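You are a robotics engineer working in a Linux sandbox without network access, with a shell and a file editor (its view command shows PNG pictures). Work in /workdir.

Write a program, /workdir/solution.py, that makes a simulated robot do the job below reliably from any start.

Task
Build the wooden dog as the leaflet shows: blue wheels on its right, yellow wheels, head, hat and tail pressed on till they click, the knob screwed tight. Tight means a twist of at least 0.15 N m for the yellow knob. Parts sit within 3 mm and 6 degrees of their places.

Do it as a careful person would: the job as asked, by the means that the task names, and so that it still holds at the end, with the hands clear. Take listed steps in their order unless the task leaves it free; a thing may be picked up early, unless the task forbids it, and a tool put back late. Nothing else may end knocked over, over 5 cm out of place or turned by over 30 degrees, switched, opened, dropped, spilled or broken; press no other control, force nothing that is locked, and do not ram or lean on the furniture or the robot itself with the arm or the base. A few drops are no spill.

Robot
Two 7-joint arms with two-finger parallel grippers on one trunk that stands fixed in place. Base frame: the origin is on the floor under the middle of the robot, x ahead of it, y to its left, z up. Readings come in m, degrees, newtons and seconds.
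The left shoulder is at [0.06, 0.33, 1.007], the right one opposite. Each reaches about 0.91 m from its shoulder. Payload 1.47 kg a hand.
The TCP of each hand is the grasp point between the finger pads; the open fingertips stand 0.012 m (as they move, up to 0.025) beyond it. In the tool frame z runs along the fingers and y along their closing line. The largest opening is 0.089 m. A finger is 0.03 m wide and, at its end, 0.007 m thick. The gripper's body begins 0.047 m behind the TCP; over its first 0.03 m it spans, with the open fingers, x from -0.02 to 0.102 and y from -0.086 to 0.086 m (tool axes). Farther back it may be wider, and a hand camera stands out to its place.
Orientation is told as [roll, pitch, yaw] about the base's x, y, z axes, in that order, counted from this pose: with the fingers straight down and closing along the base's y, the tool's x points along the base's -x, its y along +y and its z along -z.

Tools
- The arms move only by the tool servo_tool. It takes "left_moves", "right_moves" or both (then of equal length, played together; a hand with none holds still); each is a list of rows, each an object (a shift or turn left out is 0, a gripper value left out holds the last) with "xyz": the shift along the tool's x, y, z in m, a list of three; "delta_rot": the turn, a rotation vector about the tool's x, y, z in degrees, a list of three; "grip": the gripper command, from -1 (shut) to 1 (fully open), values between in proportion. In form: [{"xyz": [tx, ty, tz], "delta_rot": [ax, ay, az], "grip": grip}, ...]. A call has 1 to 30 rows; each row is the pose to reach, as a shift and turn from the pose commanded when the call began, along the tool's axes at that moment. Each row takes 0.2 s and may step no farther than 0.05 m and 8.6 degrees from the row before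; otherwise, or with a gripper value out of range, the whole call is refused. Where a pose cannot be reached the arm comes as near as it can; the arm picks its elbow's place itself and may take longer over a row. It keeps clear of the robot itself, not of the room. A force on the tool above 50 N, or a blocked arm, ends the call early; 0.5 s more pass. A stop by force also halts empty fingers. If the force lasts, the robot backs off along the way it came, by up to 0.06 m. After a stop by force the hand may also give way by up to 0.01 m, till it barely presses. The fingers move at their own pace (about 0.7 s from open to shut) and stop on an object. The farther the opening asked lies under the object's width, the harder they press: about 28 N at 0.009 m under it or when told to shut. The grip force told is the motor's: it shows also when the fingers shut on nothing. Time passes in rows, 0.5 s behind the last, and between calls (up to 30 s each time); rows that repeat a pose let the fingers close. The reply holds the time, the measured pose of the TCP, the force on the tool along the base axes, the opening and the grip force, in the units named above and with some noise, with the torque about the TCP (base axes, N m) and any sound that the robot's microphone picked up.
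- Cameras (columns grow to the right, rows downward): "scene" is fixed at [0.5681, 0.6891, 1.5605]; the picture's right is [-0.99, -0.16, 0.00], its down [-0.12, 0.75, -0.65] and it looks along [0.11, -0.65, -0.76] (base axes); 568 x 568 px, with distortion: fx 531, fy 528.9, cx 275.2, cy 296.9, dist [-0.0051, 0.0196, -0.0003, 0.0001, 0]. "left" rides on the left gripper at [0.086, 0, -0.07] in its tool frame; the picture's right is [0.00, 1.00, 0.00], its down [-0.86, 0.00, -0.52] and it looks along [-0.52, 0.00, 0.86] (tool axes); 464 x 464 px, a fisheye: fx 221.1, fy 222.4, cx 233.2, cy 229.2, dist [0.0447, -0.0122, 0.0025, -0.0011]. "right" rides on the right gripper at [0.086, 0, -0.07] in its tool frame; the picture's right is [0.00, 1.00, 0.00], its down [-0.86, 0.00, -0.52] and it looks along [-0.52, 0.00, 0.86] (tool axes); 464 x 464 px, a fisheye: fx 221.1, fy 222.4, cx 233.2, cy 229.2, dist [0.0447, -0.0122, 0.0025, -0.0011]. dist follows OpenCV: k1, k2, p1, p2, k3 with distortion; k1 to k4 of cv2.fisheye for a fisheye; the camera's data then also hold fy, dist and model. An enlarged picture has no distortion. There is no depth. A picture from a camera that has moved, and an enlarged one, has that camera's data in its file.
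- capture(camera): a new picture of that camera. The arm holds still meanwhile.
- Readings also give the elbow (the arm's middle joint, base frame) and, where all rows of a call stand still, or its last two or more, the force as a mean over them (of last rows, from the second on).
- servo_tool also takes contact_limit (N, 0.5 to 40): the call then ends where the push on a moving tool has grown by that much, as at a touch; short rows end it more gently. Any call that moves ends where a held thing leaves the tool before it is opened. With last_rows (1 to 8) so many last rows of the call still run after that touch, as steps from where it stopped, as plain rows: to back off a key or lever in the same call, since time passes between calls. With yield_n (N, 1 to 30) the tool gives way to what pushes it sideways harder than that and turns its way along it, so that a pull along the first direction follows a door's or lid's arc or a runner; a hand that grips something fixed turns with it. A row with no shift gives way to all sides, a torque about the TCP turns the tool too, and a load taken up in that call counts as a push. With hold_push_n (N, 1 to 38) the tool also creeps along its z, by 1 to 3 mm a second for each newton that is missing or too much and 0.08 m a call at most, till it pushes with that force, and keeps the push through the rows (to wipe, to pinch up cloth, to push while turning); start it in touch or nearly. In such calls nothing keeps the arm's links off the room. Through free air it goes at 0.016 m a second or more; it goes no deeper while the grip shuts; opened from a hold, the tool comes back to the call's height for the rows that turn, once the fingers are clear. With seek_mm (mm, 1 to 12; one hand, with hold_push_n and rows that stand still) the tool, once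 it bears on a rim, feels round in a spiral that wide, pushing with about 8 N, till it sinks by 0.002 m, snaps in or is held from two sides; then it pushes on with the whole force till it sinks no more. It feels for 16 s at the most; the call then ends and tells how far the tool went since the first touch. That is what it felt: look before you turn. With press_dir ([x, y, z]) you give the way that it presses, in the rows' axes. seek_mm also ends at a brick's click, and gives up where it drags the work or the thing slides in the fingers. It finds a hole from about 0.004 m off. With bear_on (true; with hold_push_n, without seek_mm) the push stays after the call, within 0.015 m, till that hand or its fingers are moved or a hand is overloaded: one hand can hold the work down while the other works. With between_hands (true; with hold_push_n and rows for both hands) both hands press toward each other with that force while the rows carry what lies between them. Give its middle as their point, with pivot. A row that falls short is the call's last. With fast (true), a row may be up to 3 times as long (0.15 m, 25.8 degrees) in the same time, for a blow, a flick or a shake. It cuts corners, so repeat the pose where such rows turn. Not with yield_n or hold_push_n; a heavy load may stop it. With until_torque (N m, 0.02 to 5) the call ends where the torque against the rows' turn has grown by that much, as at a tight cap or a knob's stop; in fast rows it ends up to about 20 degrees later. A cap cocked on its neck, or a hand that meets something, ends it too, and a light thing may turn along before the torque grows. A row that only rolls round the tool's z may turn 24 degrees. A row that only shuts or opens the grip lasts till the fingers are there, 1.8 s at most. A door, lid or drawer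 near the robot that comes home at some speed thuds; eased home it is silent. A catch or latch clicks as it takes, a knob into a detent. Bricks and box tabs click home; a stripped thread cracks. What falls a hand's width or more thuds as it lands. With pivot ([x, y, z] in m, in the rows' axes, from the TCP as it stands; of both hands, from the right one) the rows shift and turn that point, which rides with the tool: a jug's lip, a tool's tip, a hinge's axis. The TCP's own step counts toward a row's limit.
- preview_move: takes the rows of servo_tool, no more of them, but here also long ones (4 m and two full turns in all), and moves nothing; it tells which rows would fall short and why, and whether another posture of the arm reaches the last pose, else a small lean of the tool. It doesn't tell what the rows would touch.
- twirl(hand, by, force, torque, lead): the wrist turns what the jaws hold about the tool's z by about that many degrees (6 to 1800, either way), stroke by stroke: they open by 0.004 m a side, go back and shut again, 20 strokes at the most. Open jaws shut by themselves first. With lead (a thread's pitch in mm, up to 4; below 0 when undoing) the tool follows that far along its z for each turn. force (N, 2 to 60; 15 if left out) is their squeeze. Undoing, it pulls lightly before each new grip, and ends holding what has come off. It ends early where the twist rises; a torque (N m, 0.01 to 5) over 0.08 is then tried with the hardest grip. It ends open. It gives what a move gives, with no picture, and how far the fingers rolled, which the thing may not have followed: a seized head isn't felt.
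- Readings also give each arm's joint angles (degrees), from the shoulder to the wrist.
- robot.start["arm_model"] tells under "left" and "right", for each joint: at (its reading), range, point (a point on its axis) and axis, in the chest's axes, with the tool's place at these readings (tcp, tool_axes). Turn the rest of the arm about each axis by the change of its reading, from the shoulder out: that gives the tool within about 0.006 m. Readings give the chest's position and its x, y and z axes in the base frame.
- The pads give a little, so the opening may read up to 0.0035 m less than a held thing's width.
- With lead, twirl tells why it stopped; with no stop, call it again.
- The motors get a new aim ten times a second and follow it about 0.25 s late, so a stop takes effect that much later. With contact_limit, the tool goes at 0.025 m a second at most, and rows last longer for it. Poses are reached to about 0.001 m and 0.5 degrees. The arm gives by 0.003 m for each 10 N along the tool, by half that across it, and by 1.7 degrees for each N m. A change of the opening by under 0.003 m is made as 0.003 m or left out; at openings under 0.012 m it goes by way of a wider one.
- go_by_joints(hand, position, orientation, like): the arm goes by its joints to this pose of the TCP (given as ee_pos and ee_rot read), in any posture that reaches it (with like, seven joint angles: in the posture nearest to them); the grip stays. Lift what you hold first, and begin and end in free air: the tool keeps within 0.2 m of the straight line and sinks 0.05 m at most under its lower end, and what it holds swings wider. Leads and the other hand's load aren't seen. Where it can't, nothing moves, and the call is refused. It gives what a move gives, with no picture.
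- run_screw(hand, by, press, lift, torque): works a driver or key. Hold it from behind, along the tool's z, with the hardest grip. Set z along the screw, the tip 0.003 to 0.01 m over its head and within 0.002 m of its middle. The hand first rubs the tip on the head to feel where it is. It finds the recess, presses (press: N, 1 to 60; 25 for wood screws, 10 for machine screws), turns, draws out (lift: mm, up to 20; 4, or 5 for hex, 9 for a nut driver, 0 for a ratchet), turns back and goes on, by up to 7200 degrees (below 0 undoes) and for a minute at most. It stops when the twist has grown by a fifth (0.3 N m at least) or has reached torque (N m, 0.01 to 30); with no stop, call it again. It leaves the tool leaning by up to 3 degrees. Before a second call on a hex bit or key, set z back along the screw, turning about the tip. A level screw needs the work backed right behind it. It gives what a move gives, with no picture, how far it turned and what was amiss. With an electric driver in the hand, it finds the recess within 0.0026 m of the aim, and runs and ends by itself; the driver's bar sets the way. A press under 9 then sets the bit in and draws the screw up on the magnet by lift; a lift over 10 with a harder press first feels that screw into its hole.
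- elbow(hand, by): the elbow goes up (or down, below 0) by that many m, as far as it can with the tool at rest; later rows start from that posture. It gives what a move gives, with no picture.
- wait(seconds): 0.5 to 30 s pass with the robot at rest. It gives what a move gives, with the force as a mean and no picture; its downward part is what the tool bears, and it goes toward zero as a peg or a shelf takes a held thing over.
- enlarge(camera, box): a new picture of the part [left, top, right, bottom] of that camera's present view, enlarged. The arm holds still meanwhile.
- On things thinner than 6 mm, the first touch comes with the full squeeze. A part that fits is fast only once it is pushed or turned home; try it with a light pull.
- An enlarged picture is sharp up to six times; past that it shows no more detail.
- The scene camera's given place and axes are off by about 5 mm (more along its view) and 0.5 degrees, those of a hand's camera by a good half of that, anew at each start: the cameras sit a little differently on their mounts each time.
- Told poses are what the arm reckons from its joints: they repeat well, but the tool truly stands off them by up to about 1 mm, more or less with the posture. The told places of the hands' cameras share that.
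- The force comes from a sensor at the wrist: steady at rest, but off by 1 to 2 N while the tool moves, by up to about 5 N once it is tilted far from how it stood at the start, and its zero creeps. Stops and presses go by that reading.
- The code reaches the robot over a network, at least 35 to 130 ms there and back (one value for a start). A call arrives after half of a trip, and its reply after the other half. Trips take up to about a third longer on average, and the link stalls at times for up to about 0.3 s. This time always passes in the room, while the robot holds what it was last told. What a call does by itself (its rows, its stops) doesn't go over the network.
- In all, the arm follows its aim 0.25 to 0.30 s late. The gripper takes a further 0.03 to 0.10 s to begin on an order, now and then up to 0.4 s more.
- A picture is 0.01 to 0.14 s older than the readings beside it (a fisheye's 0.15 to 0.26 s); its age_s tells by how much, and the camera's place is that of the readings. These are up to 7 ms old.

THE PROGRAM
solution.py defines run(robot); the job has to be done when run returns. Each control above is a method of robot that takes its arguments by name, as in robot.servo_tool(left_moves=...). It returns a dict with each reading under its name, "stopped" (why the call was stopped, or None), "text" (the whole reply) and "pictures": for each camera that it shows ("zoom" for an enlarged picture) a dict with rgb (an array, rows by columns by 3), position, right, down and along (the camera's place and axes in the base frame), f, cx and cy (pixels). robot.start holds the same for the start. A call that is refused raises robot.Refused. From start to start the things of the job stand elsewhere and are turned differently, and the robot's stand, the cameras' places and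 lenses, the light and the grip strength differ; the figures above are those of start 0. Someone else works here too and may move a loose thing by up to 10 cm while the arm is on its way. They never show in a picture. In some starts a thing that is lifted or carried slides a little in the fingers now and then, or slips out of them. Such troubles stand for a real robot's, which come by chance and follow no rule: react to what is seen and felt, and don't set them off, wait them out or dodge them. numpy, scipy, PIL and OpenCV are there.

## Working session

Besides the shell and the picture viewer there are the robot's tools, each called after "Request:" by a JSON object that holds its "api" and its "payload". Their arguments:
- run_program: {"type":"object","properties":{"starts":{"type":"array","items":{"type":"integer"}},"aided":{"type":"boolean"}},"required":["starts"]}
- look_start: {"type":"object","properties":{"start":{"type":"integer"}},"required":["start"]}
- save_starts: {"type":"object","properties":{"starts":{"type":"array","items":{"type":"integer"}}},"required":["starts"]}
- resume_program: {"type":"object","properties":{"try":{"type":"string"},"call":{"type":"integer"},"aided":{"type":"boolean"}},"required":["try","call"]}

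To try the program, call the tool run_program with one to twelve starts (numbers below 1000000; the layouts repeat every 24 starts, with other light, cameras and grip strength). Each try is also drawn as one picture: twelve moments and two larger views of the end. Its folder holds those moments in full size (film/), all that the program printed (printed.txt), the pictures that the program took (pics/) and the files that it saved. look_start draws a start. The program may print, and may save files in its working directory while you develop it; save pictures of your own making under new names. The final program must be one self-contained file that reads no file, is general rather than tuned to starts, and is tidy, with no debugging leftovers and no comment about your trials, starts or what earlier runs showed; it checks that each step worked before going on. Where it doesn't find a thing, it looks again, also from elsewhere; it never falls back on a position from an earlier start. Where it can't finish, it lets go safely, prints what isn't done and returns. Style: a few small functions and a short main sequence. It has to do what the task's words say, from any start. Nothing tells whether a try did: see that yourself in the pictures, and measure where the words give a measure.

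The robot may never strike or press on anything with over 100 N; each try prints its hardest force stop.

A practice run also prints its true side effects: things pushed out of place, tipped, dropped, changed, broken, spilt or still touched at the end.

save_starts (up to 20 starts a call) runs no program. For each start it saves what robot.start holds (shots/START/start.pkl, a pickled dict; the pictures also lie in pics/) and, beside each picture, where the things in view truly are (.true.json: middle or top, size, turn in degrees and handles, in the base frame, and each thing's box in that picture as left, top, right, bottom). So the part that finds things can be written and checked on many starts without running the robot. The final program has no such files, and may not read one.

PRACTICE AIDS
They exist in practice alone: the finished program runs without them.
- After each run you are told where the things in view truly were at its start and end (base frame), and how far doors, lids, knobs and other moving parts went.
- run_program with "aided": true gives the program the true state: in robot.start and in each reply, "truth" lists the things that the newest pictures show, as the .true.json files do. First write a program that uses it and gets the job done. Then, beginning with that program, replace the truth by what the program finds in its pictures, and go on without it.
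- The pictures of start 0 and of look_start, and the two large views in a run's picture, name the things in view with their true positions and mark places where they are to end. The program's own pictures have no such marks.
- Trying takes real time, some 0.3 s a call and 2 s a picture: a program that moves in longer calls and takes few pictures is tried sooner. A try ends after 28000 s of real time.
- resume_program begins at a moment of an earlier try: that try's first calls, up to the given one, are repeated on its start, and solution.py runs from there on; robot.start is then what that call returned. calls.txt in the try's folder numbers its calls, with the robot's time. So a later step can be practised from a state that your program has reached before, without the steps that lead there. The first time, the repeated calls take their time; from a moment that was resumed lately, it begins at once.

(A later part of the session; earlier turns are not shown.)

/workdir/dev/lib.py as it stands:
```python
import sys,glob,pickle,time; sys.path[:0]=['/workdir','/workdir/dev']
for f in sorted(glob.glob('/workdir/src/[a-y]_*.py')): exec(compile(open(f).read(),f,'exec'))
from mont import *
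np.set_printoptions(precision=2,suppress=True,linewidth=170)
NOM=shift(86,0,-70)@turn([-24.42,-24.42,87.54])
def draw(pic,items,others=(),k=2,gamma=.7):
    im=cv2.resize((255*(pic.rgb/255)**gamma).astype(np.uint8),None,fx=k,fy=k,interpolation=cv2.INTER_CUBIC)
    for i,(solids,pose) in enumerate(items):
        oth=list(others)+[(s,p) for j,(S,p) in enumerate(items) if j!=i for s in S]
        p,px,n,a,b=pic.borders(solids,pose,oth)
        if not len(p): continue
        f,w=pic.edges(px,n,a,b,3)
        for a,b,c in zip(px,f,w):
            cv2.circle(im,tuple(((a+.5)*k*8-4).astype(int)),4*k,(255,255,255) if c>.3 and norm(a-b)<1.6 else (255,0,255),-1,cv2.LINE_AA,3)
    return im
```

```bash
cd /workdir && cat src/g_shop.py
```

```text
# ---------------------------------------------------------------- handling things

MARGINS, FOUND = (1, 3, 6, 11), 0.35
TAPS = [carry(turn(Z, yaw), radius * X)[:2] for radius, step in ((0, 360), (1.8, 60), (0, 360), (3.4, 40)) for yaw in range(0, 360, step)]


class Workshop:
    """The arms, what they know of the bench, and the handling of one thing at a time."""

    def __init__(self, robot):
        self.arms, self.bench, self.dog, self.surveys = [Arm(robot, "left"), Arm(robot, "right")], None, Thing("body"), 0
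        self.loose = [Thing(kind) for kind in ("head", "saddle", "blue wheel", "blue wheel", "yellow wheel", "yellow wheel",
                                               "drum", "ears", "collar", "knob", "hat", "tail")]

    def prepare(self):
        """Calibrates the hands' cameras and takes a first look."""
        for arm in self.arms:
            for x, y, lean in ((660, 300, 45), (640, 480, 45), (600, 220, 35)):
                arm.jump(shift(x, y * arm.sign, 900) @ turn(Z, 180) @ turn(Y, lean) @ DOWN)
                if arm.calibrate():
                    break
            arm.jump(self.outlook(arm))
        self.survey()

    def outlook(self, arm, y=430, x=530):
        return shift(x, y * arm.sign, 1000) @ turn(Z, 180) @ turn(Y, 14) @ DOWN

    def park(self, arm):
        if arm.miss(self.outlook(arm)) > 15:
            self.fly(arm, self.outlook(arm))

    def survey(self):
        """Finds the trays and all things from four outlooks, which change from one survey to the next."""
        x, y = ((530, 0), (490, 50), (570, -40))[self.surveys % 3]
        self.surveys, pictures = self.surveys + 1, []
        for arm in self.arms:
            self.park(arm)
        for arm in self.arms:
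            for outlook in (self.outlook(arm, 140 + y, x), self.outlook(arm, 430 + y, x)):
                arm.go(outlook, within=5)
                pictures.append(arm.picture([100, 24, 366, 290]))
        self.bench = Bench(find_trays(pictures))
        for beyond, enough in ((10, FOUND), (190, FOUND + 0.25)):
            for thing in [thing for thing in [self.dog] + self.loose if thing not in self.bench.things]:
                pose, score = search(pictures, self.bench, thing, partial(self.bench.among_parts, beyond=beyond))
                if score > enough:
                    thing.pose = pose
                    self.bench.things.append(thing)
                    for picture in pictures:
                        picture.erase(thing)

    def parts(self, kind):
        parts = [thing for thing in self.loose if thing.kind == kind]
        for thing in [self.dog] + parts:
            if thing not in self.bench.things:
                raise Failed(f"the {thing.kind} is not to be seen")
        return parts

    def route(self, arm, pose):
        """The way up, over everything, and to the pose or above it. What the hand holds is carried low."""
        points, way, heights = hand_points(arm.opening, arm.opening), arm.way(pose), self.bench.widened([16], [arm.held])
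        if arm.held:
            own = arm.held.points(HERE)
            points = np.r_[points, carry(inv(arm.hold), box_points(own.min(0), own.max(0)))]
        else:
            heights = np.maximum(heights, max([TRAY_RIM] + [thing.points()[:, 2].max() for thing in self.loose]))
        levels = maximum_filter1d(way[:, 2, 3] + lifts(np.maximum(heights, TRAY_RIM), way, points)[:, 0] + 12, 3)
        arch = np.minimum(np.maximum.accumulate(levels), np.maximum.accumulate(levels[::-1])[::-1])
        way[:, 2, 3] = np.maximum(way[:, 2, 3], arch)
        return way

    def fly(self, arm, pose, again=True):
        """Takes the hand along the route. An arm that gets stuck or wound up starts again from an easy posture at its outlook."""
        way = self.route(arm, pose)
        if arm.follow(way) or (arm.miss(way[-1]) > 3 and arm.follow(way[-1:])):
            raise Failed(f"the {arm.side} arm was stopped: {arm.reading['stopped']}")
        if again and (arm.miss(way[-1]) > 12 or (arm.wound_up() and not arm.held)):
            arm.rise(960)
            arm.jump(self.outlook(arm))
            self.fly(arm, pose, again=False)
        elif arm.miss(way[-1]) > 12:
            raise Failed(f"the {arm.side} arm fell short")

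    def reach(self, arm, pose, alone=True):
        """Brings the tool to a pose from above, feeling its way down. The other arm keeps out of the way, unless it has work there."""
        if alone:
            self.park(self.arms[arm is self.arms[0]])
        self.fly(arm, pose)
        arm.go(shift(z=arm.pose[2, 3] - pose[2, 3]) @ pose, within=1.5)
        if arm.pose[2, 3] > pose[2, 3] + 1 and arm.follow([pose], 5, contact_limit=6):
            raise Failed(f"the {arm.side} hand met something on its way down")

    def others(self, thing):
        """The hands and the things near a thing, which may hide it."""
        near = [other for other in self.arms + self.bench.things if other is not thing and norm(other.pose[:3, 3] - thing.middle()) < 280]
        return [placed for other in near for placed in other.placed()]

    def easiest(self, poses):
        """The arm that takes one of the poses most easily, and that pose's index."""
        costs = np.array([arm.strain(poses) + [0.002 * arm.miss(pose) for pose in poses] for arm in self.arms])
        for a, i in zip(*np.unravel_index(np.argsort(costs, axis=None), costs.shape)):
            if np.isfinite(costs[a, i]) and self.arms[a].posture(poses[i]) is not None:
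                return self.arms[a], i
        raise Failed("the place is out of reach")

    def views(self, thing):
        """Brings a hand's camera over a thing, and then over it from another side. Yields the arm each time."""
        above = shift(*thing.middle()[:2], max(thing.points()[:, 2].max(), 755) + 55)
        views = np.array([above @ turn(Z, yaw) @ turn(Y, lean) @ DOWN @ shift(-25) for yaw in range(0, 360, 30) for lean in (0, 25, 45)])
        for _ in range(2):
            arm, i = self.easiest(views)
            self.reach(arm, views[i])
            yield arm
            views = views[views[:, :3, 0] @ views[i, :3, 0] < 0.3]

    def inspect(self, thing):
        """Finds a thing anew from close by."""
        def likely(place):
            return norm(place - thing.middle()) < (140 if thing is self.dog else 55)

        for arm in self.views(thing):
            picture = arm.look(np.concatenate([thing.points() + (x, y, 0) for x in (-15, 15) for y in (-15, 15)]))
            pose, score = search([picture], self.bench, thing, likely, self.others(thing))
            if score > FOUND + 0.1:
                thing.pose = pose
                return
        raise Failed(f"the {thing.kind} is not where it was")

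    def shows(self, arm, thing, *spreads, axes=HERE):
        """Fits a thing to a new picture, with ever wider spreads till it fits well. Tells whether it did."""
        picture, best = arm.look(thing.points()), (0, None)
        for spread in spreads:
            pose, share = picture.fit(thing.solids, thing.pose, spread, self.others(thing), axes)
            best = (share, pose) if share > best[0] + 0.12 else best
            if best[0] > 0.65:
                break
        if best[0] > 0.42:
            thing.pose = best[1]
        return best[0] > 0.42

    def locate(self, arm, thing):
        if not self.shows(arm, thing, RESTING):
            raise Failed(f"the {thing.kind} is not where it should be")

    def measure_hold(self, arm):
        """Sees how the held thing sits in the fingers; if it has slid, then most likely downwards."""
        closing, axes = arm.pose[:3, 1], np.eye(4)
        level = np.cross(closing, Z) / norm(np.cross(closing, Z))
        axes[:3, :3] = np.c_[level, closing, np.cross(level, closing)]
        if not self.shows(arm, arm.held, HELD, np.multiply(HELD, (4, 1, 4.5, 2, 8, 2)), axes=axes):
            raise Failed(f"the {arm.held.kind} has shifted in the fingers")
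        arm.hold = inv(arm.held.pose) @ arm.pose

    def plan(self, thing, stages, costs=0, pinch=None):
        """The best arm, grip, width and course for taking a thing through the stages, or None."""
        grips, widths, total = transfers(self.arms, self.bench.widened(MARGINS, [thing]), pinch or thing.pinch(), stages)
        total = total + np.reshape(costs, (-1, 1))
        for i in np.argsort(total, axis=None)[:150]:
            a, k, g = np.unravel_index(i, total.shape)
            course = [stage if stage.ndim == 2 else stage[k] for stage in stages]
            if np.isfinite(total[a, k, g]) and all(self.arms[a].posture(shift(z=z) @ pose @ grips[g]) is not None
                                                   for pose in course for z in (0, 50)):
                return self.arms[a], grips[g], widths[g], course

    def pick(self, thing, arm, grip, width, course):
        arm.grip(width + SLACK)
        self.reach(arm, course[0] @ grip)
        arm.grip(0)
        if not -4.5 < arm.opening - width < 3:
            raise Failed(f"the grip on the {thing.kind} missed")
        arm.held, arm.hold = thing, inv(thing.pose) @ course[0] @ grip
        return arm, course[-1]

    def fetch(self, thing, goals):
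        """Picks a thing up so that it can go to one of the goals, moving it first if it lies awkwardly. Gives the arm and that goal."""
        for moves in range(6):
            self.inspect(thing)
            plan = goals[0][2, :3] @ thing.pose[2, :3] > 0.9 and self.plan(thing, [thing.pose, goals])
            if plan and (moves or (plan[3][-1] @ plan[1])[2, 2] < -0.65):
                return self.pick(thing, *plan)
            if plan := self.halfway(thing, goals[0]):
                self.set_down(*self.pick(thing, *plan))
            else:
                self.make_room(thing)
        raise Failed(f"the {thing.kind} cannot be brought to its place")

    def make_room(self, thing):
        """Moves the nearest part away from a thing that the fingers cannot get at; by a tray's rim, the thing itself."""
        gaps = {other: norm(other.middle() - thing.middle()) for other in self.loose if other is not thing and other in self.bench.things}
        if self.bench.room(self.bench.things)[cells(thing.points())].min() > 14:
            for other in sorted((other for other in gaps if gaps[other] < 130), key=gaps.get):
                self.inspect(other)
                if plan := self.halfway(other, other.pose):
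                    return self.set_down(*self.pick(other, *plan))
        self.drag(thing)

    def drag(self, thing):
        """Slides a thing towards the open with the shut fingertips on its top."""
        room, points = np.sqrt(self.bench.room([thing])), thing.points()
        way = max((turn(Z, yaw) for yaw in range(0, 360, 15)), key=lambda way: room[cells(points + 15 * way[:3, 0])].sum())
        top = shift(*thing.middle()[:2], thing.solids[0].points.dot(thing.pose[2, :3]).max() + thing.pose[2, 3]) @ way @ shift(-8)
        arm = self.touch([top, top @ turn(Z, 180)])
        arm.push(4, 14, 3 * way[:3, 0])
        thing.pose = shift(*25 * way[:3, 0]) @ thing.pose
        arm.rise(arm.pose[2, 3] + 30)

    def touch(self, tops):
        """Sets the shut fingertips down on one of these frames. Gives the arm."""
        poses = np.array(tops) @ DOWN @ shift(z=-finger_reach(0) - 12)
        arm, i = self.easiest(poses)
        arm.grip(0)
        self.reach(arm, poses[i])
        if not arm.descend(17):
            raise Failed(f"the {arm.side} hand found nothing to press on")
        return arm

    def ease(self, thing, pinch, stages, arms=None):
        """For each course through the stages, the least cost of taking a thing along it."""
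        return transfers(arms or self.arms, self.bench.widened(MARGINS, [thing]), pinch, stages)[2].min((0, 2), initial=12)

    def halfway(self, thing, goal):
        """A plan to set a thing down in the open, as near the right way up as may be, where it is easier to take on; or None.

        Where it is turned over on the way, a finger's corner may come down first."""
        half = (100, 55) if thing is self.dog else (np.ptp(thing.points(HERE), axis=0).max() / 2 + 12,) * 2
        frames, costs = self.bench.sites(half, (self.bench.middle[0] - 70, (goal[1, 3] + thing.pose[1, 3]) / 2), [thing])
        centre, raised = shift(*-thing.solids[0].points.mean(0)), shift(z=7)
        for rest in sorted(sum(RESTS[thing.kind], []), key=lambda rest: -rest[2, :3] @ goal[2, :3]):
            gain = (rest - thing.pose)[2, :3] @ goal[2, :3]
            if gain < -0.05:
                break
            poses, righted = (np.array([self.bench.settle(thing, frame @ way @ centre) for frame in frames]) for way in (rest, HERE))
            onward = goal if rest[2, :3] @ goal[2, :3] > 0.9 else raised @ righted
            total = costs + self.ease(thing, thing.pinch(rest), [poses, onward])
            if gain > 0.5:
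                poses, total = np.r_[poses, raised @ poses], np.r_[total, total + 0.5]
            if plan := self.plan(thing, [thing.pose, poses], total):
                return plan

    def set_down(self, arm, goal):
        self.reach(arm, shift(z=25) @ goal @ arm.hold)
        self.measure_hold(arm)
        arm.go(shift(z=22) @ goal @ arm.hold, within=1)
        if not arm.descend(17, 4, 4):
            arm.go(shift(z=5) @ goal @ arm.hold)
            arm.descend(13, 1)
        if arm.held.pose[2, 3] > goal[2, 3] + 3:
            raise Failed(f"the {arm.held.kind} met something on its way down")
        arm.held.pose = self.bench.settle(arm.held, arm.held.pose)
        self.release(arm, arm.held)

    def release(self, arm, thing):
        """Opens the fingers and takes them straight up till they are clear of the thing."""
        arm.held = None
        arm.grip(arm.opening + SLACK)
        arm.go(shift(z=max(thing.points()[:, 2].max() + 40 - arm.pose[2, 3], 30)) @ arm.pose, pace=15, within=8)

    def sink(self, arm, goal, entry, short):
        """Lowers the held thing's hole over its peg. Tells whether it came within short of the goal.

        It taps on the peg's flat top till the hole's rim catches, as sliding there would cock it in the fingers."""
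        def height():
            return arm.held.pose[2, 3] - goal[2, 3]

        arm.go(shift(z=height()) @ goal @ arm.hold, within=1)
        arm.descend(height() - entry - 3, 3)
        top = entry
        for tap in TAPS:
            level = max(top + 3, height())
            arm.go(shift(z=level - height()) @ arm.pose, shift(*tap, level) @ goal @ arm.hold, within=0.35)
            arm.descend(height() + 1.5, newtons=5)
            top = max(top, height())
            if height() < top - 0.5:
                break
        for newtons in (10, 12, 14):
            if short < height() < top - 0.5:
                arm.push(newtons, 3, seek_mm=3)
                arm.descend(height() + 1.5)
        return height() < short

    def tidy_up(self):
        """After a mishap: sets down what a hand still holds, and frees both hands."""
        for arm in self.arms:
            arm.shunned.append(arm.pose)
            if arm.held and arm.opening > 3:
                arm.rise(arm.pose[2, 3] + 70)
                try:
                    self.set_down(arm, self.resting_place(arm))
                except Failed:
                    arm.descend(arm.held.points()[:, 2].min() - TABLE, 3)
            arm.held = None
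            arm.grip(min(arm.opening + SLACK, OPEN))
            arm.rise(900)

    def resting_place(self, arm):
        """A free place, near by, for the held thing as it hangs in the hand."""
        thing = arm.held
        frames, _ = self.bench.sites((np.ptp(thing.points(HERE), axis=0).max() / 2 + 10,) * 2, thing.middle()[:2], [thing])
        poses = np.array([self.bench.settle(thing, shift(*frame[:3, 3] - thing.middle()) @ thing.pose) for frame in frames] + [thing.pose])
        clear = lifts(self.bench.widened([4], [thing]), poses @ arm.hold, hand_points(arm.opening, arm.opening + SLACK))[:, 0] < 0
        for pose in poses[:-1][(clear & np.isfinite(arm.strain(poses @ arm.hold)))[:-1]]:
            return pose
        raise Failed(f"there is no room for the {thing.kind}")
```

```bash
cd /workdir && cat src/h_build.py; cat dev/mk.py dev/x23.py dev/x24.py
```

```text
# ---------------------------------------------------------------- building the dog

def rolling(dog, pose, start, end):
    """The body's poses as it rolls over a long bottom edge from one lean to another, each with the pose for the grip.

    The hand follows the first 55 degrees from upright; over the rest the post turns between the pads."""
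    own, post, side, way = dog.points(HERE), shift(-8, 0, 79), np.sign(start + end), []
    edge = shift(0, side * (own[:, 1].min() + 2), own[:, 2].min() + 2)
    for share in np.linspace(0, 1, 19):
        lean = start + share * (end - start)
        now = pose @ edge @ turn(X, -start) @ shift(y=0 if end else -40 * side * share) @ turn(X, lean) @ inv(edge)
        now = shift(z=dog.points(pose)[:, 2].min() - dog.points(now)[:, 2].min()) @ now
        way.append((now, now @ post @ turn(X, np.clip(lean, -55, 55) - lean) @ inv(post)))
    return np.array(way)


def rolling_plan(shop, dog, poses, start, end, costs=0):
    """A plan to roll the body over from one of these poses, or None."""
    way = rolling(dog, turn(X, start), start, end)[[0, 7, 11, 18], 1]
    return shop.plan(dog, [poses @ turn(X, -start) @ pose for pose in way], costs, "post")


def roll(shop, start, end):
    """Rolls the body over on the bench by its post, in short stages, giving way where it presses."""
    dog = shop.dog
    shop.inspect(dog)
    plan, way, lift = rolling_plan(shop, dog, dog.pose[None], start, end), rolling(dog, dog.pose, start, end), 0.5
    if not plan:
        raise Failed("there is no room to roll the body over")
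    arm, _ = shop.pick(dog, *plan)
    arm.held = None
    for stage in np.split(way[1:, 1], 6):
        if arm.follow(shift(z=lift) @ stage @ plan[1], 10, contact_limit=15):
            lift += 1.5
        log("      joints", arm["joint angles"], apart(shift(z=lift) @ stage[-1] @ plan[1], arm.pose))
    dog.pose = way[-1, 0]
    shop.release(arm, dog)
    shop.inspect(dog)
    if dog.pose[2, :3] @ way[-1, 0, 2, :3] < 0.98:
        raise Failed("the body did not roll over")


def rolling_site(shop, dog, poses, start, end, costs):
    plan = rolling_plan(shop, dog, poses, start, end, costs)
    if not plan:
        raise Failed("there is no room to roll the body over")
    return plan[3][0] @ inv(rolling(dog, turn(X, start), start, end)[0, 1]) @ turn(X, start)


def upright_strain(arm, frames, tops):
    """For each frame, the strain of reaching straight down onto the hardest of some points in it."""
    tools = np.array([[shift(*top) @ turn(Z, yaw) @ DOWN @ shift(z=-25) for yaw in (0, 90, 180, 270)] for top in tops])
    return arm.strain(frames[:, None, None] @ tools).min(2).max(1)


def stand_up(shop):
    dog, lean = shop.dog, 90 * np.sign(shop.dog.pose[2, 1])
    if dog.pose[2, 2] > 0.7:
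        return
    if not rolling_plan(shop, dog, dog.pose[None], lean, 0):
        frames, costs = shop.bench.sites((92, 48), dog.middle()[:2], [dog])
        poses = np.array([shop.bench.settle(dog, frame @ turn(X, lean) @ shift(z=-19)) for frame in frames])
        shop.set_down(*shop.fetch(dog, rolling_site(shop, dog, poses, lean, 0, costs)[None]))
    roll(shop, lean, 0)


def lay_down(shop):
    """Lays the body on its right side."""
    dog, (standing, lying) = shop.dog, rolling(shop.dog, shift(y=24), 0, 90)[[0, -1], 0]
    stand_up(shop)
    frames, costs = shop.bench.sites((91, 50), shop.bench.middle + (-60, 150), [dog])
    costs += shop.ease(dog, "lying body", [frames @ lying], shop.arms[:1])
    costs += shop.ease(dog, "body", [dog.pose, frames @ standing]).clip(0, 4) / 2
    shop.set_down(*shop.fetch(dog, rolling_site(shop, dog, frames @ standing, 0, 90, costs)[None]))
    roll(shop, 0, 90)


def wheel_site(shop, wheels):
    """A pose for the body to lie in on its blue wheels, with room to press on the yellow ones and to stand it up afterwards."""
    dog, wheeled, lying = shop.dog, Thing("body"), LYING @ shift(0, 38, -19)
    for kind, seats in WHEEL_SEATS.items():
        for seat in seats:
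            wheeled.add(kind, seat)
    frames, costs = shop.bench.sites((92, 48), shop.bench.middle + (-60, 500), wheels)
    costs += shop.ease(dog, "lying body", [frames @ lying], shop.arms[:1])
    costs += 2 * upright_strain(shop.arms[0], frames, [(-60, 7, 100), (60, 7, 100)]).clip(0, 5)
    return rolling_site(shop, wheeled, frames @ lying, 90, 0, costs)


def stand_wheels(shop, wheels, site):
    """Stands the blue wheels up in their places for that site, the freer place first. Gives the front and the rear one."""
    def gaps(seat):
        return [norm((wheel.pose - site @ seat)[:2, 3]) for wheel in wheels]

    seats = WHEEL_SEATS["blue wheel"]
    first = np.argmax([min(gaps(seat)) for seat in seats])
    wheels = wheels if np.argmax(gaps(seats[1 - first])) == first else wheels[::-1]
    for i in (first, 1 - first):
        shop.set_down(*shop.fetch(wheels[i], wheels[i].alike(site @ seats[i])))
    return wheels


def over_axles(wheels):
    """The pose of the body that lies on two standing blue wheels."""
    front, rear = (wheel.pose[:3, 3] for wheel in wheels)
    if abs(norm(front - rear) - 120) > 2.5:
        raise Failed("the blue wheels have shifted")
    return shift(*(front + rear) / 2) @ turn(Z, np.degrees(np.arctan2(*(front - rear)[1::-1]))) @ LYING @ shift(0, 38, -12)


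def join(shop, part, seat):
    shop.dog.add(part.kind, seat)
    shop.loose.remove(part)
    shop.bench.things.remove(part)


def mount_blue_wheels(shop):
    """Stands the blue wheels up as far apart as the body's holes, and lowers the body onto their axles, right side down."""
    dog, wheels = shop.dog, shop.parts("blue wheel")
    wheels = stand_wheels(shop, wheels, wheel_site(shop, wheels))
    if dog.pose[2, 1] < 0.7:
        lay_down(shop)
    arm, goal = shop.fetch(dog, over_axles(wheels)[None])
    for _ in range(2):
        asides = np.array([shift(z=70) @ goal @ shift(z=z) @ arm.hold for z in (95, -110)])
        shop.reach(arm, asides[arm.strain(asides).argmin()])
        for wheel in wheels:
            shop.locate(arm, wheel)
        shop.reach(arm, shift(z=70) @ over_axles(wheels) @ arm.hold)
        shop.measure_hold(arm)
        if shop.sink(arm, over_axles(wheels), 60, 3):
            dog.pose = over_axles(wheels)
            shop.release(arm, dog)
            for wheel, seat in zip(wheels, WHEEL_SEATS["blue wheel"]):
                join(shop, wheel, seat)
            return
    raise Failed("the body does not go onto the axles")


def lower_onto_peg(shop, arm, seat, entry, short):
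    for _ in range(3):
        shop.reach(arm, shift(z=entry + 12) @ shop.dog.pose @ seat @ arm.hold)
        shop.locate(arm, shop.dog)
        shop.measure_hold(arm)
        if shop.sink(arm, shop.dog.pose @ seat, entry, short):
            return
    raise Failed(f"the {arm.held.kind} does not go on")


def sits_on_peg(shop, arm, part, seat, short):
    """Looks whether the part has stayed on its peg."""
    if not shop.shows(arm, shop.dog, RESTING):
        return False
    part.pose = shop.dog.pose @ seat @ shift(z=max(short - 3.5, 0))
    seen = shop.shows(arm, part, (0.7, 0.7, 2, 1, 1, 3))
    off = apart(shop.dog.pose @ seat, part.pose)
    log("    SEATED", part.kind, seen, off)
    return seen and norm(off[:2]) < 2.5 and off[2] < short + 1 and norm(off[3:]) < 6


def press_home(shop, part):
    """Presses on a part's top with the shut fingertips, ever harder, till it clicks."""
    top = shift(*carry(part.pose, part.points(HERE)[:, 2].max() * Z))
    arm = shop.touch([top @ turn(Z, yaw) for yaw in range(0, 360, 15)])
    for newtons in range(8, PRESSES[part.kind] + 1, 4):
        if not arm.clicked:
            arm.push(newtons, 4)
    arm.rise(arm.pose[2, 3] + 30)
    shop.shows(arm, shop.dog, RESTING)
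    if not arm.clicked:
        raise Failed(f"the {part.kind} has not clicked")


def make_sure(shop, arm, part, seat, short):
    """Sees that a part has stayed on its peg, and presses it home if it has yet to click. Failing that, takes hold of it again."""
    try:
        if not any(sits_on_peg(shop, arm, part, seat, short) for arm in chain([arm], shop.views(part))):
            raise Failed(f"the {part.kind} does not sit right")
        if part.kind in PRESSES and not arm.clicked:
            press_home(shop, part)
    except Failed:
        part.pose = shop.dog.pose @ seat @ shift(z=short - 1)
        if not any(arm.clicked for arm in shop.arms):
            if plan := shop.plan(part, [part.pose]):
                shop.pick(part, *plan)
            raise


def put_on(shop, kind, seat, entry):
    """Sets a part on its peg, and presses it home where it takes that."""
    dog, part = shop.dog, min(shop.parts(kind), key=lambda part: shop.ease(part, part.pinch(), [part.pose])[0])
    arm, goal = shop.fetch(part, part.alike(dog.pose @ seat))
    seat, short = inv(dog.pose) @ goal, SHORT.get(kind, 3.5)
    for each in shop.arms:
        each.clicked = False
    lower_onto_peg(shop, arm, seat, entry, short)
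    shop.release(arm, part)
    make_sure(shop, arm, part, seat, short)
    join(shop, part, seat)


def bracings(shop, poses):
    """The tool's poses that hold the dog at each pose by an end, leaning away from the other arm, and their costs for each arm."""
    leans, rolls, extras = np.array([(68, 0, 0), (60, 0, 1), (45, 180, 0.5), (38, 180, 1.5)] * 2).T
    tools = poses[:, None] @ np.array([turn(Z, end) @ shift(80, 0, 42) @ turn(Y, lean) @ turn(Z, roll) @ DOWN @ shift(z=4.5 - finger_reach(48))
                                       for end, lean, roll in zip(np.repeat((0, 180), 4), leans, rolls)])
    clear = lifts(shop.bench.widened([8], [shop.dog]), tools.reshape(-1, 4, 4), hand_points(48, 48 + SLACK)).reshape(-1, 8) < -4
    leftward = -tools[..., 1, 2] / norm(tools[..., :2, 2], axis=-1)
    return tools, np.array([np.where(clear & (arm.sign * leftward > 0.45), arm.strain(tools) + extras + 1 - arm.sign * leftward, np.inf)
                            for arm in shop.arms])


def bracing_plan(shop):
    """The arm that holds the dog and its pose, and the arm that turns the knob; or None."""
    tools, costs = bracings(shop, shop.dog.pose[None])
    costs = costs[:, 0] + [upright_strain(arm, shop.dog.pose[None], [(-8, 0, 90)]) for arm in shop.arms[::-1]]
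    for a, i in zip(*np.unravel_index(np.argsort(costs, axis=None), costs.shape)):
        if np.isfinite(costs[a, i]) and shop.arms[a].posture(tools[0, i]) is not None:
            return shop.arms[a], tools[0, i], shop.arms[1 - a]


def over_knob(arm, knob):
    """The tool's pose for the start of a stroke, such that the camera swings round on the arm's own side."""
    bearing = np.degrees(np.arctan2(*(knob[:3, 3] - arm.shoulder)[1::-1])) + STROKE / 2 + 78 * arm.sign
    return shift(*knob[:3, 3]) @ turn(Z, bearing + 180) @ DOWN @ shift(z=-finger_reach(27.5) - 8)


def twirl_tight(arm, start):
    """Turns the knob stroke by stroke. Tells whether the twist has reached TIGHT."""
    for _ in range(3200 // STROKE):
        arm.go(start, within=1)
        stop = arm.note(arm.robot.twirl(hand=arm.side, by=STROKE, lead=1.25, torque=TIGHT))
        if stop:
            return "rose to the torque" in stop
    return False


def screw_tight(shop):
    """One hand holds the dog by an end while the other screws the knob down."""
    dog, seat = shop.dog, SEATS["knob"][0]
    shop.inspect(dog)
    if not bracing_plan(shop):
        move_to_middle(shop)
        raise Failed("there was no room to hold the dog")
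    holder, pose, turner = bracing_plan(shop)
    holder.grip(48 + SLACK)
    shop.reach(holder, pose)
    holder.grip(0)
    if abs(holder.opening - 47) > 3:
        raise Failed("the grip on the body missed")
    turner.grip(27.5 + SLACK)
    shop.reach(turner, shift(z=35) @ over_knob(turner, dog.pose @ seat), alone=False)
    shop.locate(turner, dog)
    shop.reach(turner, over_knob(turner, dog.pose @ seat), alone=False)
    tight = twirl_tight(turner, over_knob(turner, dog.pose @ seat))
    for arm in (turner, holder):
        shop.release(arm, dog)
    if not (tight and sits_on_peg(shop, turner, Thing("knob"), seat, 3.5)):
        raise Failed("the knob is not tight")


def move_to_middle(shop):
    """Stands the dog on its wheels where both arms can work on it."""
    dog, standing = shop.dog, shift(z=12)
    stand_up(shop)
    frames, costs = shop.bench.sites((100, 48), shop.bench.middle + (-90, 0), [dog])
    strains = np.array([upright_strain(arm, frames, [(-74, 0, 125), (66, 0, 160)]) for arm in shop.arms])
    costs += 2 * strains.min(0).clip(0, 5) + strains[0].clip(0, 1.5) + 2 * strains[1].clip(0, 1.5)
    turning = [upright_strain(arm, frames, [(-8, 0, 100)]) for arm in shop.arms[::-1]]
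    costs += (bracings(shop, frames @ standing)[1].min(2) + turning).min(0).clip(0, 12)
    for part in shop.loose:
        offsets = np.abs(np.array([carry(inv(frame), part.middle())[:2] for frame in frames])) - (80, 0)
        costs = costs + np.clip(130 - norm(offsets.clip(0), axis=1), 0, None) / 50
    shop.set_down(*shop.fetch(dog, (frames[costs.argmin()] @ standing)[None]))


def putting_on(kind, seat, entry):
    return f"putting the {kind} on", partial(put_on, kind=kind, seat=seat, entry=entry)


STROKE, TIGHT = 135, 0.25
PRESSES, SHORT = {"yellow wheel": 36, "head": 32, "hat": 24, "tail": 24}, {"yellow wheel": 6, "head": 5.5, "hat": 5.5, "tail": 5.5, "knob": 9.2}
STEPS = [("finding the parts", Workshop.prepare), ("mounting the blue wheels", mount_blue_wheels),
         *(putting_on("yellow wheel", seat, 10) for seat in WHEEL_SEATS["yellow wheel"]),
         ("standing the dog up", move_to_middle), *(putting_on(kind, *SEATS[kind]) for kind in ("saddle", "drum", "knob")),
         ("screwing the knob tight", screw_tight), *(putting_on(kind, *SEATS[kind]) for kind in ("collar", "head", "ears", "hat", "tail"))]


def attempt(shop, step):
    """Does a step; after a mishap it tidies up, looks at everything anew and tries again."""
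    for arm in shop.arms:
        arm.shunned.clear()
    for tries in range(5):
        try:
            if tries and shop.bench:
                shop.survey()
            step(shop)
            return True
        except Failed as failure:
            print("Mishap:", failure)
            shop.tidy_up()
    return False


def run(robot):
    shop = Workshop(robot)
    for done, (_, step) in enumerate(STEPS):
        if not attempt(shop, step):
            print("Not done:", ", ".join(name for name, _ in STEPS[done:]))
            break
    for arm in shop.arms:
        with suppress(Failed):
            shop.park(arm)
"""mk.py extra files... : builds solution.py from src + extras (+ tracing)"""
import sys,glob,json
args=sys.argv[1:]
s=''.join(open(f).read() for f in sorted(glob.glob('/workdir/src/[a-z]_*.py')))
for a in args:
    if a.startswith('truth='):
        n=a[6:]; seen={}
        for c in ('scene','left','right'):
            for t in json.load(open(f'/workdir/shots/{n}/pics/000_{c}.true.json'))['things']: seen[t['name'],tuple(t.get('centre',[]))]=t
        s+='\nTRUTH='+repr([{k:t[k] for k in ('name','centre','yaw','tilt')} for t in seen.values() if 'tilt' in t])+'\n'
    elif a.startswith('start='):
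        import pickle,numpy as np
        st=pickle.load(open(f'/workdir/shots/{a[6:]}/start.pkl','rb'))
        plain=lambda v:{k:plain(x) for k,x in v.items() if k not in('rgb','text')} if isinstance(v,dict) else np.asarray(v).tolist()
        s+='\nSTART='+repr(plain(st))+'\n'
    elif a.startswith('resume='):
        import pickle
        run,step,*end=a[7:].split(':'); st=pickle.load(open(f'/workdir/runs/{run}/s{int(step):02d}.pkl','rb')); print('call',st['n'],st['name'])
        if end: st['end']=int(end[0])
        s+='\nRESUME='+repr(st)+'\n'; args.append('start='+str(int(run.split('start')[1].split('_')[0])))
    else: s+=open(f'/workdir/dev/{a}.py').read()
open('/workdir/solution.py','w').write(s)

# ---- fault injection
ODDS = dict(offset=0.5, drag=0.12, takeoff=0.1, slip=0.15)
RNG, DONE = None, set()
_sink, _fetch, _sits, _fly2, _run0 = Workshop.sink, Workshop.fetch, sits_on_peg, Workshop.fly, _run
def once(what, key):
    if (what, key) in DONE: return False
    DONE.add((what, key)); hit = RNG.random() < ODDS[what]
    if hit: log('INJECT', what, key)
    return hit
def sink(self, arm, goal, entry, short):
    if once('offset', (arm.held.kind, id(arm.held) % 997)): goal = shift(*carry(turn(Z, RNG.uniform(0, 360)), X * (1.2 if arm.held is self.dog else 2.3))) @ goal
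    return _sink(self, arm, goal, entry, short)
def fetch(self, thing, goals):
    if thing is not self.dog and once('drag', thing.kind):
        self.inspect(thing); before = thing.pose; self.drag(thing); guess = thing.pose; self.inspect(thing); log('DRAGGED', thing.kind, thing.pose[:3, 3] - before[:3, 3], 'meant', guess[:3, 3] - before[:3, 3], 'up', before[2, :3], thing.pose[2, :3])
    out = _fetch(self, thing, goals)
    if thing is self.dog and once('slip', (len(thing.solids), round(thing.pose[2, 2]))):
        arm, goal = out; arm.follow(self.route(arm, shift(z=25) @ goal @ arm.hold)[:RNG.integers(1, 5)]); log('SLIP at', thing.pose[:3, 3]); arm.held = None; arm.grip(arm.opening + 8); raise Failed('made to slip')
    return out
def sits_on_peg(shop, arm, part, seat, short):
    if part in shop.loose and not any(a.clicked for a in shop.arms) and once('takeoff', part.kind): raise Failed('made to doubt')
    return _sits(shop, arm, part, seat, short)
Workshop.sink, Workshop.fetch = sink, fetch
def _run(robot):
    global RNG
    RNG = np.random.default_rng(int(abs(robot.start['left_ee_pos'][0]) * 1e5 + abs(robot.start['right_ee_pos'][1]) * 1e4)); _run0(robot)

ODDS.update(offset=1, drag=1, takeoff=1, slip=0)
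STEPS[:] = [STEPS[0], putting_on('tail', *SEATS['tail']), putting_on('saddle', *SEATS['saddle'])]
```

```bash
cd /workdir && ls runs/026_start6 | head -40; cat dev/trace.py; cat dev/show.py; sed -n 1,60p runs/026_start6/log.txt | cut -c1-200
```

```text
calls.txt
film
film.png
log.txt
pics
printed.txt
s01.pkl
s02.pkl
solution.py
v000.pkl
v001.pkl
v002.pkl
v003.pkl
v004.pkl
v005.pkl
v006.pkl
v007.pkl
v008.pkl
v009.pkl
v010.pkl
v011.pkl
v012.pkl
v013.pkl
v014.pkl
v015.pkl
v016.pkl
v017.pkl
v018.pkl
v019.pkl
v020.pkl
v021.pkl
v022.pkl
v023.pkl
v024.pkl
v025.pkl
v026.pkl
v027.pkl
v028.pkl
v029.pkl
v030.pkl


# ---- dev tracing
import pickle, time, traceback, re, base64
LOG = open('log.txt', 'w'); VIEWS = []
np.set_printoptions(precision=2, suppress=True, linewidth=200)
def log(*a): print(*a, file=LOG, flush=True)
class Traced:
    def __init__(self, robot): self.r, self.start, self.Refused, self.n, self.truth = robot, robot.start, robot.Refused, 0, {}
    def __getattr__(self, name):
        def call(**k):
            try: out = getattr(self.r, name)(**k)
            except self.Refused as e:
                log('      REFUSED', name, e); raise
            self.n += 1
            if 'truth' in out: self.truth = out['truth']
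            side = k.get('hand') or ('left' if 'left_moves' in k else 'right' if 'right_moves' in k else None)
            odd = [l for l in out['text'].split('\n') if not l.startswith(('clock', 'left_', 'right_', 'chest', 'left joints', 'right joints'))]
            opts = {a: b for a, b in k.items() if a not in ('left_moves', 'right_moves', 'hand', 'position', 'orientation', 'like', 'press_dir')}
            if side and (opts or odd or out['stopped'] or VERBOSE):
                log('     #%d t%.0f' % (self.n, out['clock']), name[:5], side[0], opts or '', 1000 * np.array(out[side + '_ee_pos']), 'F', out[side + '_wrist_force'], 'T', out[side + '_wrist_torque'],
                    'w%.1f g%.0f' % (1000 * out[side + '_opening'], out[side + '_grasp_force']), re.sub(r'; the commanded.*|stopped in row | \(.*? hand\)','',(out['stopped'] or '').replace('the force on the tool changed by as much as was asked','TOUCH'))[:120], ' | '.join(l for l in odd if not l.startswith('stopped'))[:300])
            return out
        return call
VERBOSE = False
_init, _fit = Picture.__init__, Picture.fit
def init(self, data, pose):
    _init(self, data, pose); self.view = dict(data={k: data[k] for k in ('rgb', 'f', 'cx', 'cy')}, pose=pose, fits=[]); self.id = len(VIEWS); VIEWS.append(self.id); self.save()
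def save(self): pickle.dump(self.view, open('v%03d.pkl' % self.id, 'wb'))
def fit(self, solids, pose, spread, others=(), axes=HERE, **k):
    out = _fit(self, solids, pose, spread, others, axes, **k)
    pack = lambda S: [(s.paint, s.points.astype(np.float32), p) for s, p in S]
    if len(self.view['fits']) < 12:
        self.view['fits'].append(dict(solids=pack([(s, HERE) for s in solids]), start=pose, spread=spread, others=pack(others), axes=axes, pose=out[0], share=out[1])); self.save()
    if not QUIET: log('    v%d fit' % self.id, solids[0].paint, len(solids), 'share %.2f' % out[1], 'at', out[0][:3, 3], 'moved', np.r_[axes[:3, :3].T @ (out[0][:3, 3] - pose[:3, 3]), axes[:3, :3].T @ pose[:3, :3] @ apart(pose, out[0])[3:]])
    return out
Picture.__init__, Picture.fit, Picture.save = init, fit, save
QUIET, JOINED, _search, _join, _attempt, _print, RESUME = False, [], search, join, attempt, print, None
def search(pictures, bench, thing, *a):
    global QUIET
    QUIET = True; pose, score = _search(pictures, bench, thing, *a); QUIET = False
    log('    v%d search' % pictures[0].id, thing.kind, '%.2f' % score, pose[:3, 3], 'up', pose[2, :3]); return pose, score
def join(shop, part, seat): JOINED.append((part.kind, seat)); _join(shop, part, seat)
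def attempt(shop, step):
    i = [s for _, s in STEPS].index(step); robot = shop.arms[0].robot
    log('STEP', i, STEPS[i][0], 'call', robot.n)
    if shop.bench:
        plain = lambda t: (t.kind, t.pose.tolist(), t in shop.bench.things)
        pickle.dump(dict(name=STEPS[i][0], step=i, n=robot.n, trays=np.array(shop.bench.trays).tolist(), dog=plain(shop.dog), joined=[(k, s.tolist()) for k, s in JOINED], loose=[plain(t) for t in shop.loose],
            mounts=[a.mount.tolist() for a in shop.arms], surveys=shop.surveys), open('s%02d.pkl' % i, 'wb'))
    def logged(shop):
        try: step(shop)
        except Failed as f: log('MISHAP', f); raise
    return _attempt(shop, logged)
def restore(robot):
    now, robot.start, robot.n = robot.start, START, RESUME['n']; shop = Workshop(robot)
    for arm, m in zip(shop.arms, RESUME['mounts']): arm.reading, arm.mount = now, np.array(m)
    shop.bench, shop.surveys = Bench([np.array(t) for t in RESUME['trays']]), RESUME['surveys']
    shop.dog = Thing('body', np.array(RESUME['dog'][1])); shop.loose = [Thing(k, np.array(p)) for k, p, _ in RESUME['loose']]
    for k, s in RESUME['joined']: shop.dog.add(k, np.array(s)); JOINED.append((k, np.array(s)))
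    shop.bench.things = [shop.dog] + [t for t, l in zip(shop.loose, RESUME['loose']) if l[2]]
    return shop
def resumed(shop):
    for name, step in STEPS[RESUME['step']:RESUME.get('end')]:
        if not attempt(shop, step): break
_fly, _plan, _drag = Workshop.fly, Workshop.plan, Workshop.drag
def fly(self, arm, pose, again=True):
    if not again: log('    UNWOUND', arm.side)
    _fly(self, arm, pose, again)
    if abs(arm['joint angles'][4]) > 100: log('    joints', arm.side, arm['joint angles'])
def drag(self, thing): log('    DRAG', thing.kind); _drag(self, thing)
_pick = Workshop.pick
def pick(self, thing, arm, grip, width, course):
    log('    PICK', thing.kind, arm.side, 'lean %.0f -> %.0f' % tuple(np.degrees(np.arccos(min(1, -(c @ grip)[2, 2]))) for c in (course[0], course[-1])), 'w%.0f' % width, 'tcp', grip[:3, 3], 'to', course[-1][:3, 3], course[-1][2, :3]); return _pick(self, thing, arm, grip, width, course)
Workshop.fly, Workshop.drag, Workshop.pick = fly, drag, pick
_run = run
def run(robot):
    try: resumed(restore(Traced(robot))) if RESUME else _run(Traced(robot))
    except Exception: log(traceback.format_exc()); print(traceback.format_exc()[-600:])
"""show.py RUNDIR n n n ... : overlays of the fits in saved views"""
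exec(open('/workdir/dev/lib.py').read())
def load(run,i):
    v=pickle.load(open(f'{run}/v{int(i):03d}.pkl','rb')); p=Picture(v['data'],v['pose'])
    for f in v['fits']:
        f['solids']=[Solid(a,b) for a,b,c in f['solids']]; f['others']=[(Solid(a,b),c) for a,b,c in f['others']]
    return p,v['fits']
if __name__=='__main__' and len(sys.argv)>2:
    run=glob.glob('/workdir/runs/'+sys.argv[1])[0]; ims=[]
    for i in sys.argv[2:]:
        p,F=load(run,i); im=(255*(p.rgb/255)**.7).astype(np.uint8).copy()
        for f in F:
            pts,px,n,a,b=p.borders(f['solids'],f['pose'],f['others'])
            if not len(px): continue
            g,w=p.edges(px,n,a,b,3)
            for a,b,c in zip(px,g,w): cv2.circle(im,tuple((a*8).astype(int)),5,(255,255,255) if c>.3 and norm(a-b)<1.6 else (255,0,255),-1,cv2.LINE_AA,3)
        cv2.putText(im,i,(5,20),0,.7,(0,255,0),2); ims.append(im)
    mont(ims,'/workdir/pics/a.png',min(4,len(ims)))
STEP 0 finding the parts call 0
    v0 fit black 2 share 0.87 at [663.55 300.9  905.28] moved [ 3.15  1.2   5.38  0.   -0.    0.  ]
    v1 fit black 2 share 0.90 at [ 659.8  -299.42  898.06] moved [-0.1   0.78 -2.14  0.   -0.    0.  ]
    v2 search body 0.90 [635.26  96.2  704.92] up [ 0. -0.  1.]
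    v2 search head 0.75 [592.62 -70.25 732.99] up [ 0. -1. -0.]
    v2 search saddle 0.84 [ 490.24 -223.56  704.96] up [0. 0. 1.]
    v2 search blue wheel 0.84 [699.75 344.82 709.9 ] up [-0.  0.  1.]
    v2 search blue wheel 0.84 [731.59 238.17 709.91] up [-0.  0.  1.]
    v2 search yellow wheel 0.77 [536.44 269.34 709.96] up [-0. -0.  1.]
    v2 search yellow wheel 0.76 [544.16 329.34 709.91] up [-0. -0.  1.]
    v2 search drum 0.67 [ 686.81 -405.62  704.97] up [0. 0. 1.]
    v2 search ears 0.71 [ 518.81 -121.65  710.  ] up [ 0. -0.  1.]
    v2 search collar 0.82 [616.4  614.07 704.96] up [-0. -0.  1.]
    v2 search knob 0.89 [ 723.61 -249.53  709.99] up [ 0. -0.  1.]
    v2 search hat 0.70 [ 701.64 -187.77  709.98] up [0. 0. 1.]
    v2 search tail 0.70 [698.1  430.29 709.99] up [-0.  0.  1.]
STEP 1 putting the tail on call 20
INJECT drag tail
     #23 t49 servo l {'contact_limit': 6} [675.6 430.7 802.7] F [-0.1, 0.0, 0.2] T [-0.01, 0.01, 0.0] w88.8 g0  
    v6 search tail 0.66 [697.29 429.41 709.96] up [ 0. -0.  1.]
    DRAG tail
     #29 t58 servo l {'contact_limit': 6} [705.4 429.9 782.4] F [-0.4, 0.2, 2.4] T [-0.03, 0.04, 0.0] w0.0 g18  
     #30 t60 servo l {'contact_limit': 3} [705.7 429.7 782.4] F [0.0, -0.2, 0.9] T [0.0, 0.04, 0.01] w0.0 g17 4: TOUCH 
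     #31 t63 servo l {'hold_push_n': 4} [666.  429.9 776.6] F [0.0, 0.0, 0.1] T [0.01, 0.02, 0.01] w0.0 g18  
     #35 t70 servo l {'contact_limit': 6} [650.2 429.4 803.1] F [0.1, -0.1, 0.2] T [0.01, 0.02, 0.01] w0.0 g17  
    v7 search tail 0.56 [678.07 430.94 721.64] up [-0.99 -0.   -0.1 ]
DRAGGED tail [-19.21   1.53  11.69] meant [-25.   0.   0.] up [ 0. -0.  1.] [-0.99 -0.   -0.1 ]
     #40 t76 servo l {'contact_limit': 6} [639.2 431.6 799.1] F [-0.2, -0.1, 0.0] T [0.01, -0.02, 0.0] w0.0 g18  
    v8 search tail 0.71 [677.62 430.7  721.47] up [-0.99 -0.   -0.1 ]
    PICK tail left lean 66 -> 30 w20 tcp [-19.16   0.    24.18] to [636. 280. 717.] [0. 0. 1.]
     #46 t96 servo l {'contact_limit': 6} [651.7 431.  738.3] F [-0.3, -0.3, 0.7] T [0.03, 0.09, 0.04] w32.0 g0  
    v9 fit red 2 share 0.90 at [636.03 280.06 742.18] moved [ 0.35  0.28  0.39  1.57 -0.55 -0.02]
     #54 t112 servo l {'contact_limit': 4} [625.6 263.2 746.1] F [-0.4, -0.4, 0.2] T [0.04, -0.02, -0.01] w19.6 g28  
     #59 t118 servo l {'contact_limit': 3} [625.5 263.1 739.4] F [-0.4, -0.3, 0.6] T [0.06, -0.06, -0.02] w19.6 g28 10: TOUCH 
     #64 t127 servo l {'contact_limit': 6} [622.4 301.  813.2] F [0.1, 0.1, 0.0] T [-0.01, 0.01, -0.01] w32.0 g0  
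    v10 search tail 0.77 [635.24 279.2  709.9 ] up [-0.   -0.01  1.  ]
    PICK tail left lean 0 -> 0 w20 tcp [ 0.    0.   28.49] to [565.64  70.89 754.8 ] [ 0. -0.  1.]
     #70 t140 servo l {'contact_limit': 6} [636.2 278.8 738.4] F [0.1, 0.0, 0.1] T [0.0, 0.02, -0.02] w32.0 g0  
    v11 fit red 9 share 0.97 at [634.07  94.88 705.04] moved [-1.19 -1.32  0.12 -0.1  -0.15 -0.2 ]
    v12 fit red 2 share 0.77 at [564.83  71.99 779.52] moved [ 1.55 -0.12  1.11 -1.27 -0.63  0.01]
INJECT offset ('tail', 418)
     #79 t151 servo l {'contact_limit': 3} [567.1  71.  796.1] F [0.0, 0.0, 0.1] T [0.0, 0.0, -0.01] w20.0 g28  
     #84 t157 servo l {'contact_limit': 5} [567.4  71.  794. ] F [0.2, 0.2, 0.6] T [0.0, 0.02, -0.01] w20.0 g28 6: TOUCH 
     #89 t163 servo l {'contact_limit': 5} [568.7  71.1 793.9] F [0.2, -0.1, 0.4] T [0.02, 0.03, -0.01] w20.0 g28 5: TOUCH 
     #94 t169 servo l {'contact_limit': 5} [568.8  73.1 793.8] F [0.2, -0.1, 0.4] T [0.01, 0.0, -0.01] w20.0 g28 6: TOUCH 
     #99 t175 servo l {'contact_limit': 5} [565.5  72.5 793.8] F [0.1, 0.0, 0.4] T [0.01, -0.01, -0.01] w20.0 g28 5: TOUCH 
     #104 t181 servo l {'contact_limit': 5} [565.4  70.8 793.1] F [0.3, -0.5, 0.2] T [0.01, 0.02, -0.01] w20.0 g28 6: TOUCH 
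     #105 t186 servo l {'hold_push_n': 10, 'seek_mm': 3} [563.6  70.9 782.4] F [0.8, -0.4, 0.7] T [0.04, 0.02, -0.03] w19.6 g28 3: it sank and bears again, or is held from two sides the left tool went
     #106 t187 servo l {'contact_limit': 3} [563.6  70.9 782.5] F [0.3, -0.1, 0.6] T [0.08, 0.0, 0.0] w20.0 g28 3: TOUCH 
    v13 fit red 9 share 0.99 at [633.3   95.27 705.11] moved [-0.77  0.39  0.07  0.04 -0.03 -0.81]
    v14 fit red 2 share 0.89 at [562.83  71.29 755.33] moved [-0.24  0.04 -1.46 -0.05  0.05 -0.06]
    SEATED tail True [-0.22  0.12  0.54 -0.04  0.06 -0.06]
STEP 2 putting the saddle on call 112
INJECT drag saddle
     #116 t203 servo r {'contact_limit': 6} [ 470.1 -234.2  799.9] F [0.5, 0.0, 0.3] T [-0.01, 0.08, 0.03] w88.8 g0  
    v15 search saddle 0.89 [ 489.33 -223.61  705.02] up [-0.    0.01  1.  ]
    DRAG saddle
     #122 t217 servo r {'contact_limit': 6} [ 496.8 -224.   762.3] F [0.4, -0.3, 0.8] T [0.04, 0.07, -0.01] w0.0 g23  
     #123 t219 servo r {'contact_limit': 3} [ 496.9 -224.   754.7] F [0.4, -0.4, 0.7] T [0.05, 0.08, -0.01] w0.0 g23 8: TOUCH 
     #124 t223 servo r {'hold_push_n': 4} [ 457.8 -223.1  749.9] F [2.0, 0.5, 0.2] T [0.02, 0.04, 0.02] w0.0 g22  
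```

```bash
cd /workdir && sed -n 60,80p runs/026_start6/log.txt | cut -c1-200; python dev/show.py 026_start6 15 16 17 6
```

```text
     #124 t223 servo r {'hold_push_n': 4} [ 457.8 -223.1  749.9] F [2.0, 0.5, 0.2] T [0.02, 0.04, 0.02] w0.0 g22  
     #129 t230 servo r {'contact_limit': 6} [ 441.5 -223.   799.1] F [0.6, -0.2, 0.3] T [0.01, 0.1, 0.02] w0.0 g22  
    v16 search saddle 0.78 [ 479.37 -225.53  698.12] up [-0.01  0.49  0.87]
DRAGGED saddle [-9.96 -1.92 -6.9 ] meant [-25.   0.   0.] up [-0.    0.01  1.  ] [-0.01  0.49  0.87]
     #134 t239 servo r {'contact_limit': 6} [ 448.1 -225.7  799.6] F [0.9, -0.3, 0.5] T [0.03, 0.15, 0.03] w0.0 g23  
    v17 search saddle 0.86 [ 479.29 -225.6   697.97] up [-0.01  0.49  0.87]
    PICK saddle right lean 1 -> 30 w50 tcp [ 0.    9.31 34.13] to [ 604. -208.  710.] [0. 0. 1.]
     #140 t257 servo r {'contact_limit': 6} [ 470.3 -225.8  731.7] F [0.6, -0.1, 0.2] T [0.02, 0.09, 0.0] w62.1 g0  
    v18 fit green 4 share 0.97 at [ 604.12 -208.51  734.47] moved [ 0.12  0.13  0.2   0.33 -0.37  0.14]
     #148 t271 servo r {'contact_limit': 4} [ 599.5 -199.6  749.4] F [0.7, -0.2, 0.4] T [0.04, 0.11, -0.04] w49.9 g28  
     #153 t277 servo r {'contact_limit': 3} [ 599.3 -200.   744.3] F [0.8, -0.4, 1.4] T [0.09, 0.14, -0.03] w49.9 g28 7: TOUCH 
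     #158 t285 servo r {'contact_limit': 6} [ 591.2 -229.6  810.6] F [0.2, -0.3, 0.7] T [0.04, 0.05, -0.01] w62.1 g0  
    v19 search saddle 0.92 [ 603.57 -207.72  709.95] up [0. 0. 1.]
    PICK saddle right lean 15 -> 15 w58 tcp [-3.55  0.   27.27] to [625.57  92.71 739.08] [ 0. -0.  1.]
     #164 t299 servo r {'contact_limit': 6} [ 600.6 -209.   736.7] F [0.2, -0.3, 0.7] T [0.03, 0.06, 0.02] w69.9 g0  
     #168 t308 servo r {'contact_limit': 6} [621.5  91.3 820.2] F [0.6, -0.2, 0.1] T [0.04, 0.1, 0.01] w58.0 g28  
    v20 fit red 11 share 0.97 at [632.8   95.82 705.19] moved [-0.5   0.55  0.08  0.13  0.07  0.06]
    v21 fit green 4 share 0.96 at [624.12  92.08 793.81] moved [ 0.9   0.03  0.58 -0.08 -0.14 -0.15]
INJECT offset ('saddle', 689)
     #174 t314 servo r {'contact_limit': 3} [622.   90.3 811.2] F [0.0, -0.4, 0.7] T [0.04, 0.05, 0.01] w58.0 g28  
     #176 t320 servo r {'contact_limit': 5} [622.1  90.3 782.2] F [0.4, -0.2, 0.5] T [0.05, 0.09, 0.02] w58.0 g28  
```

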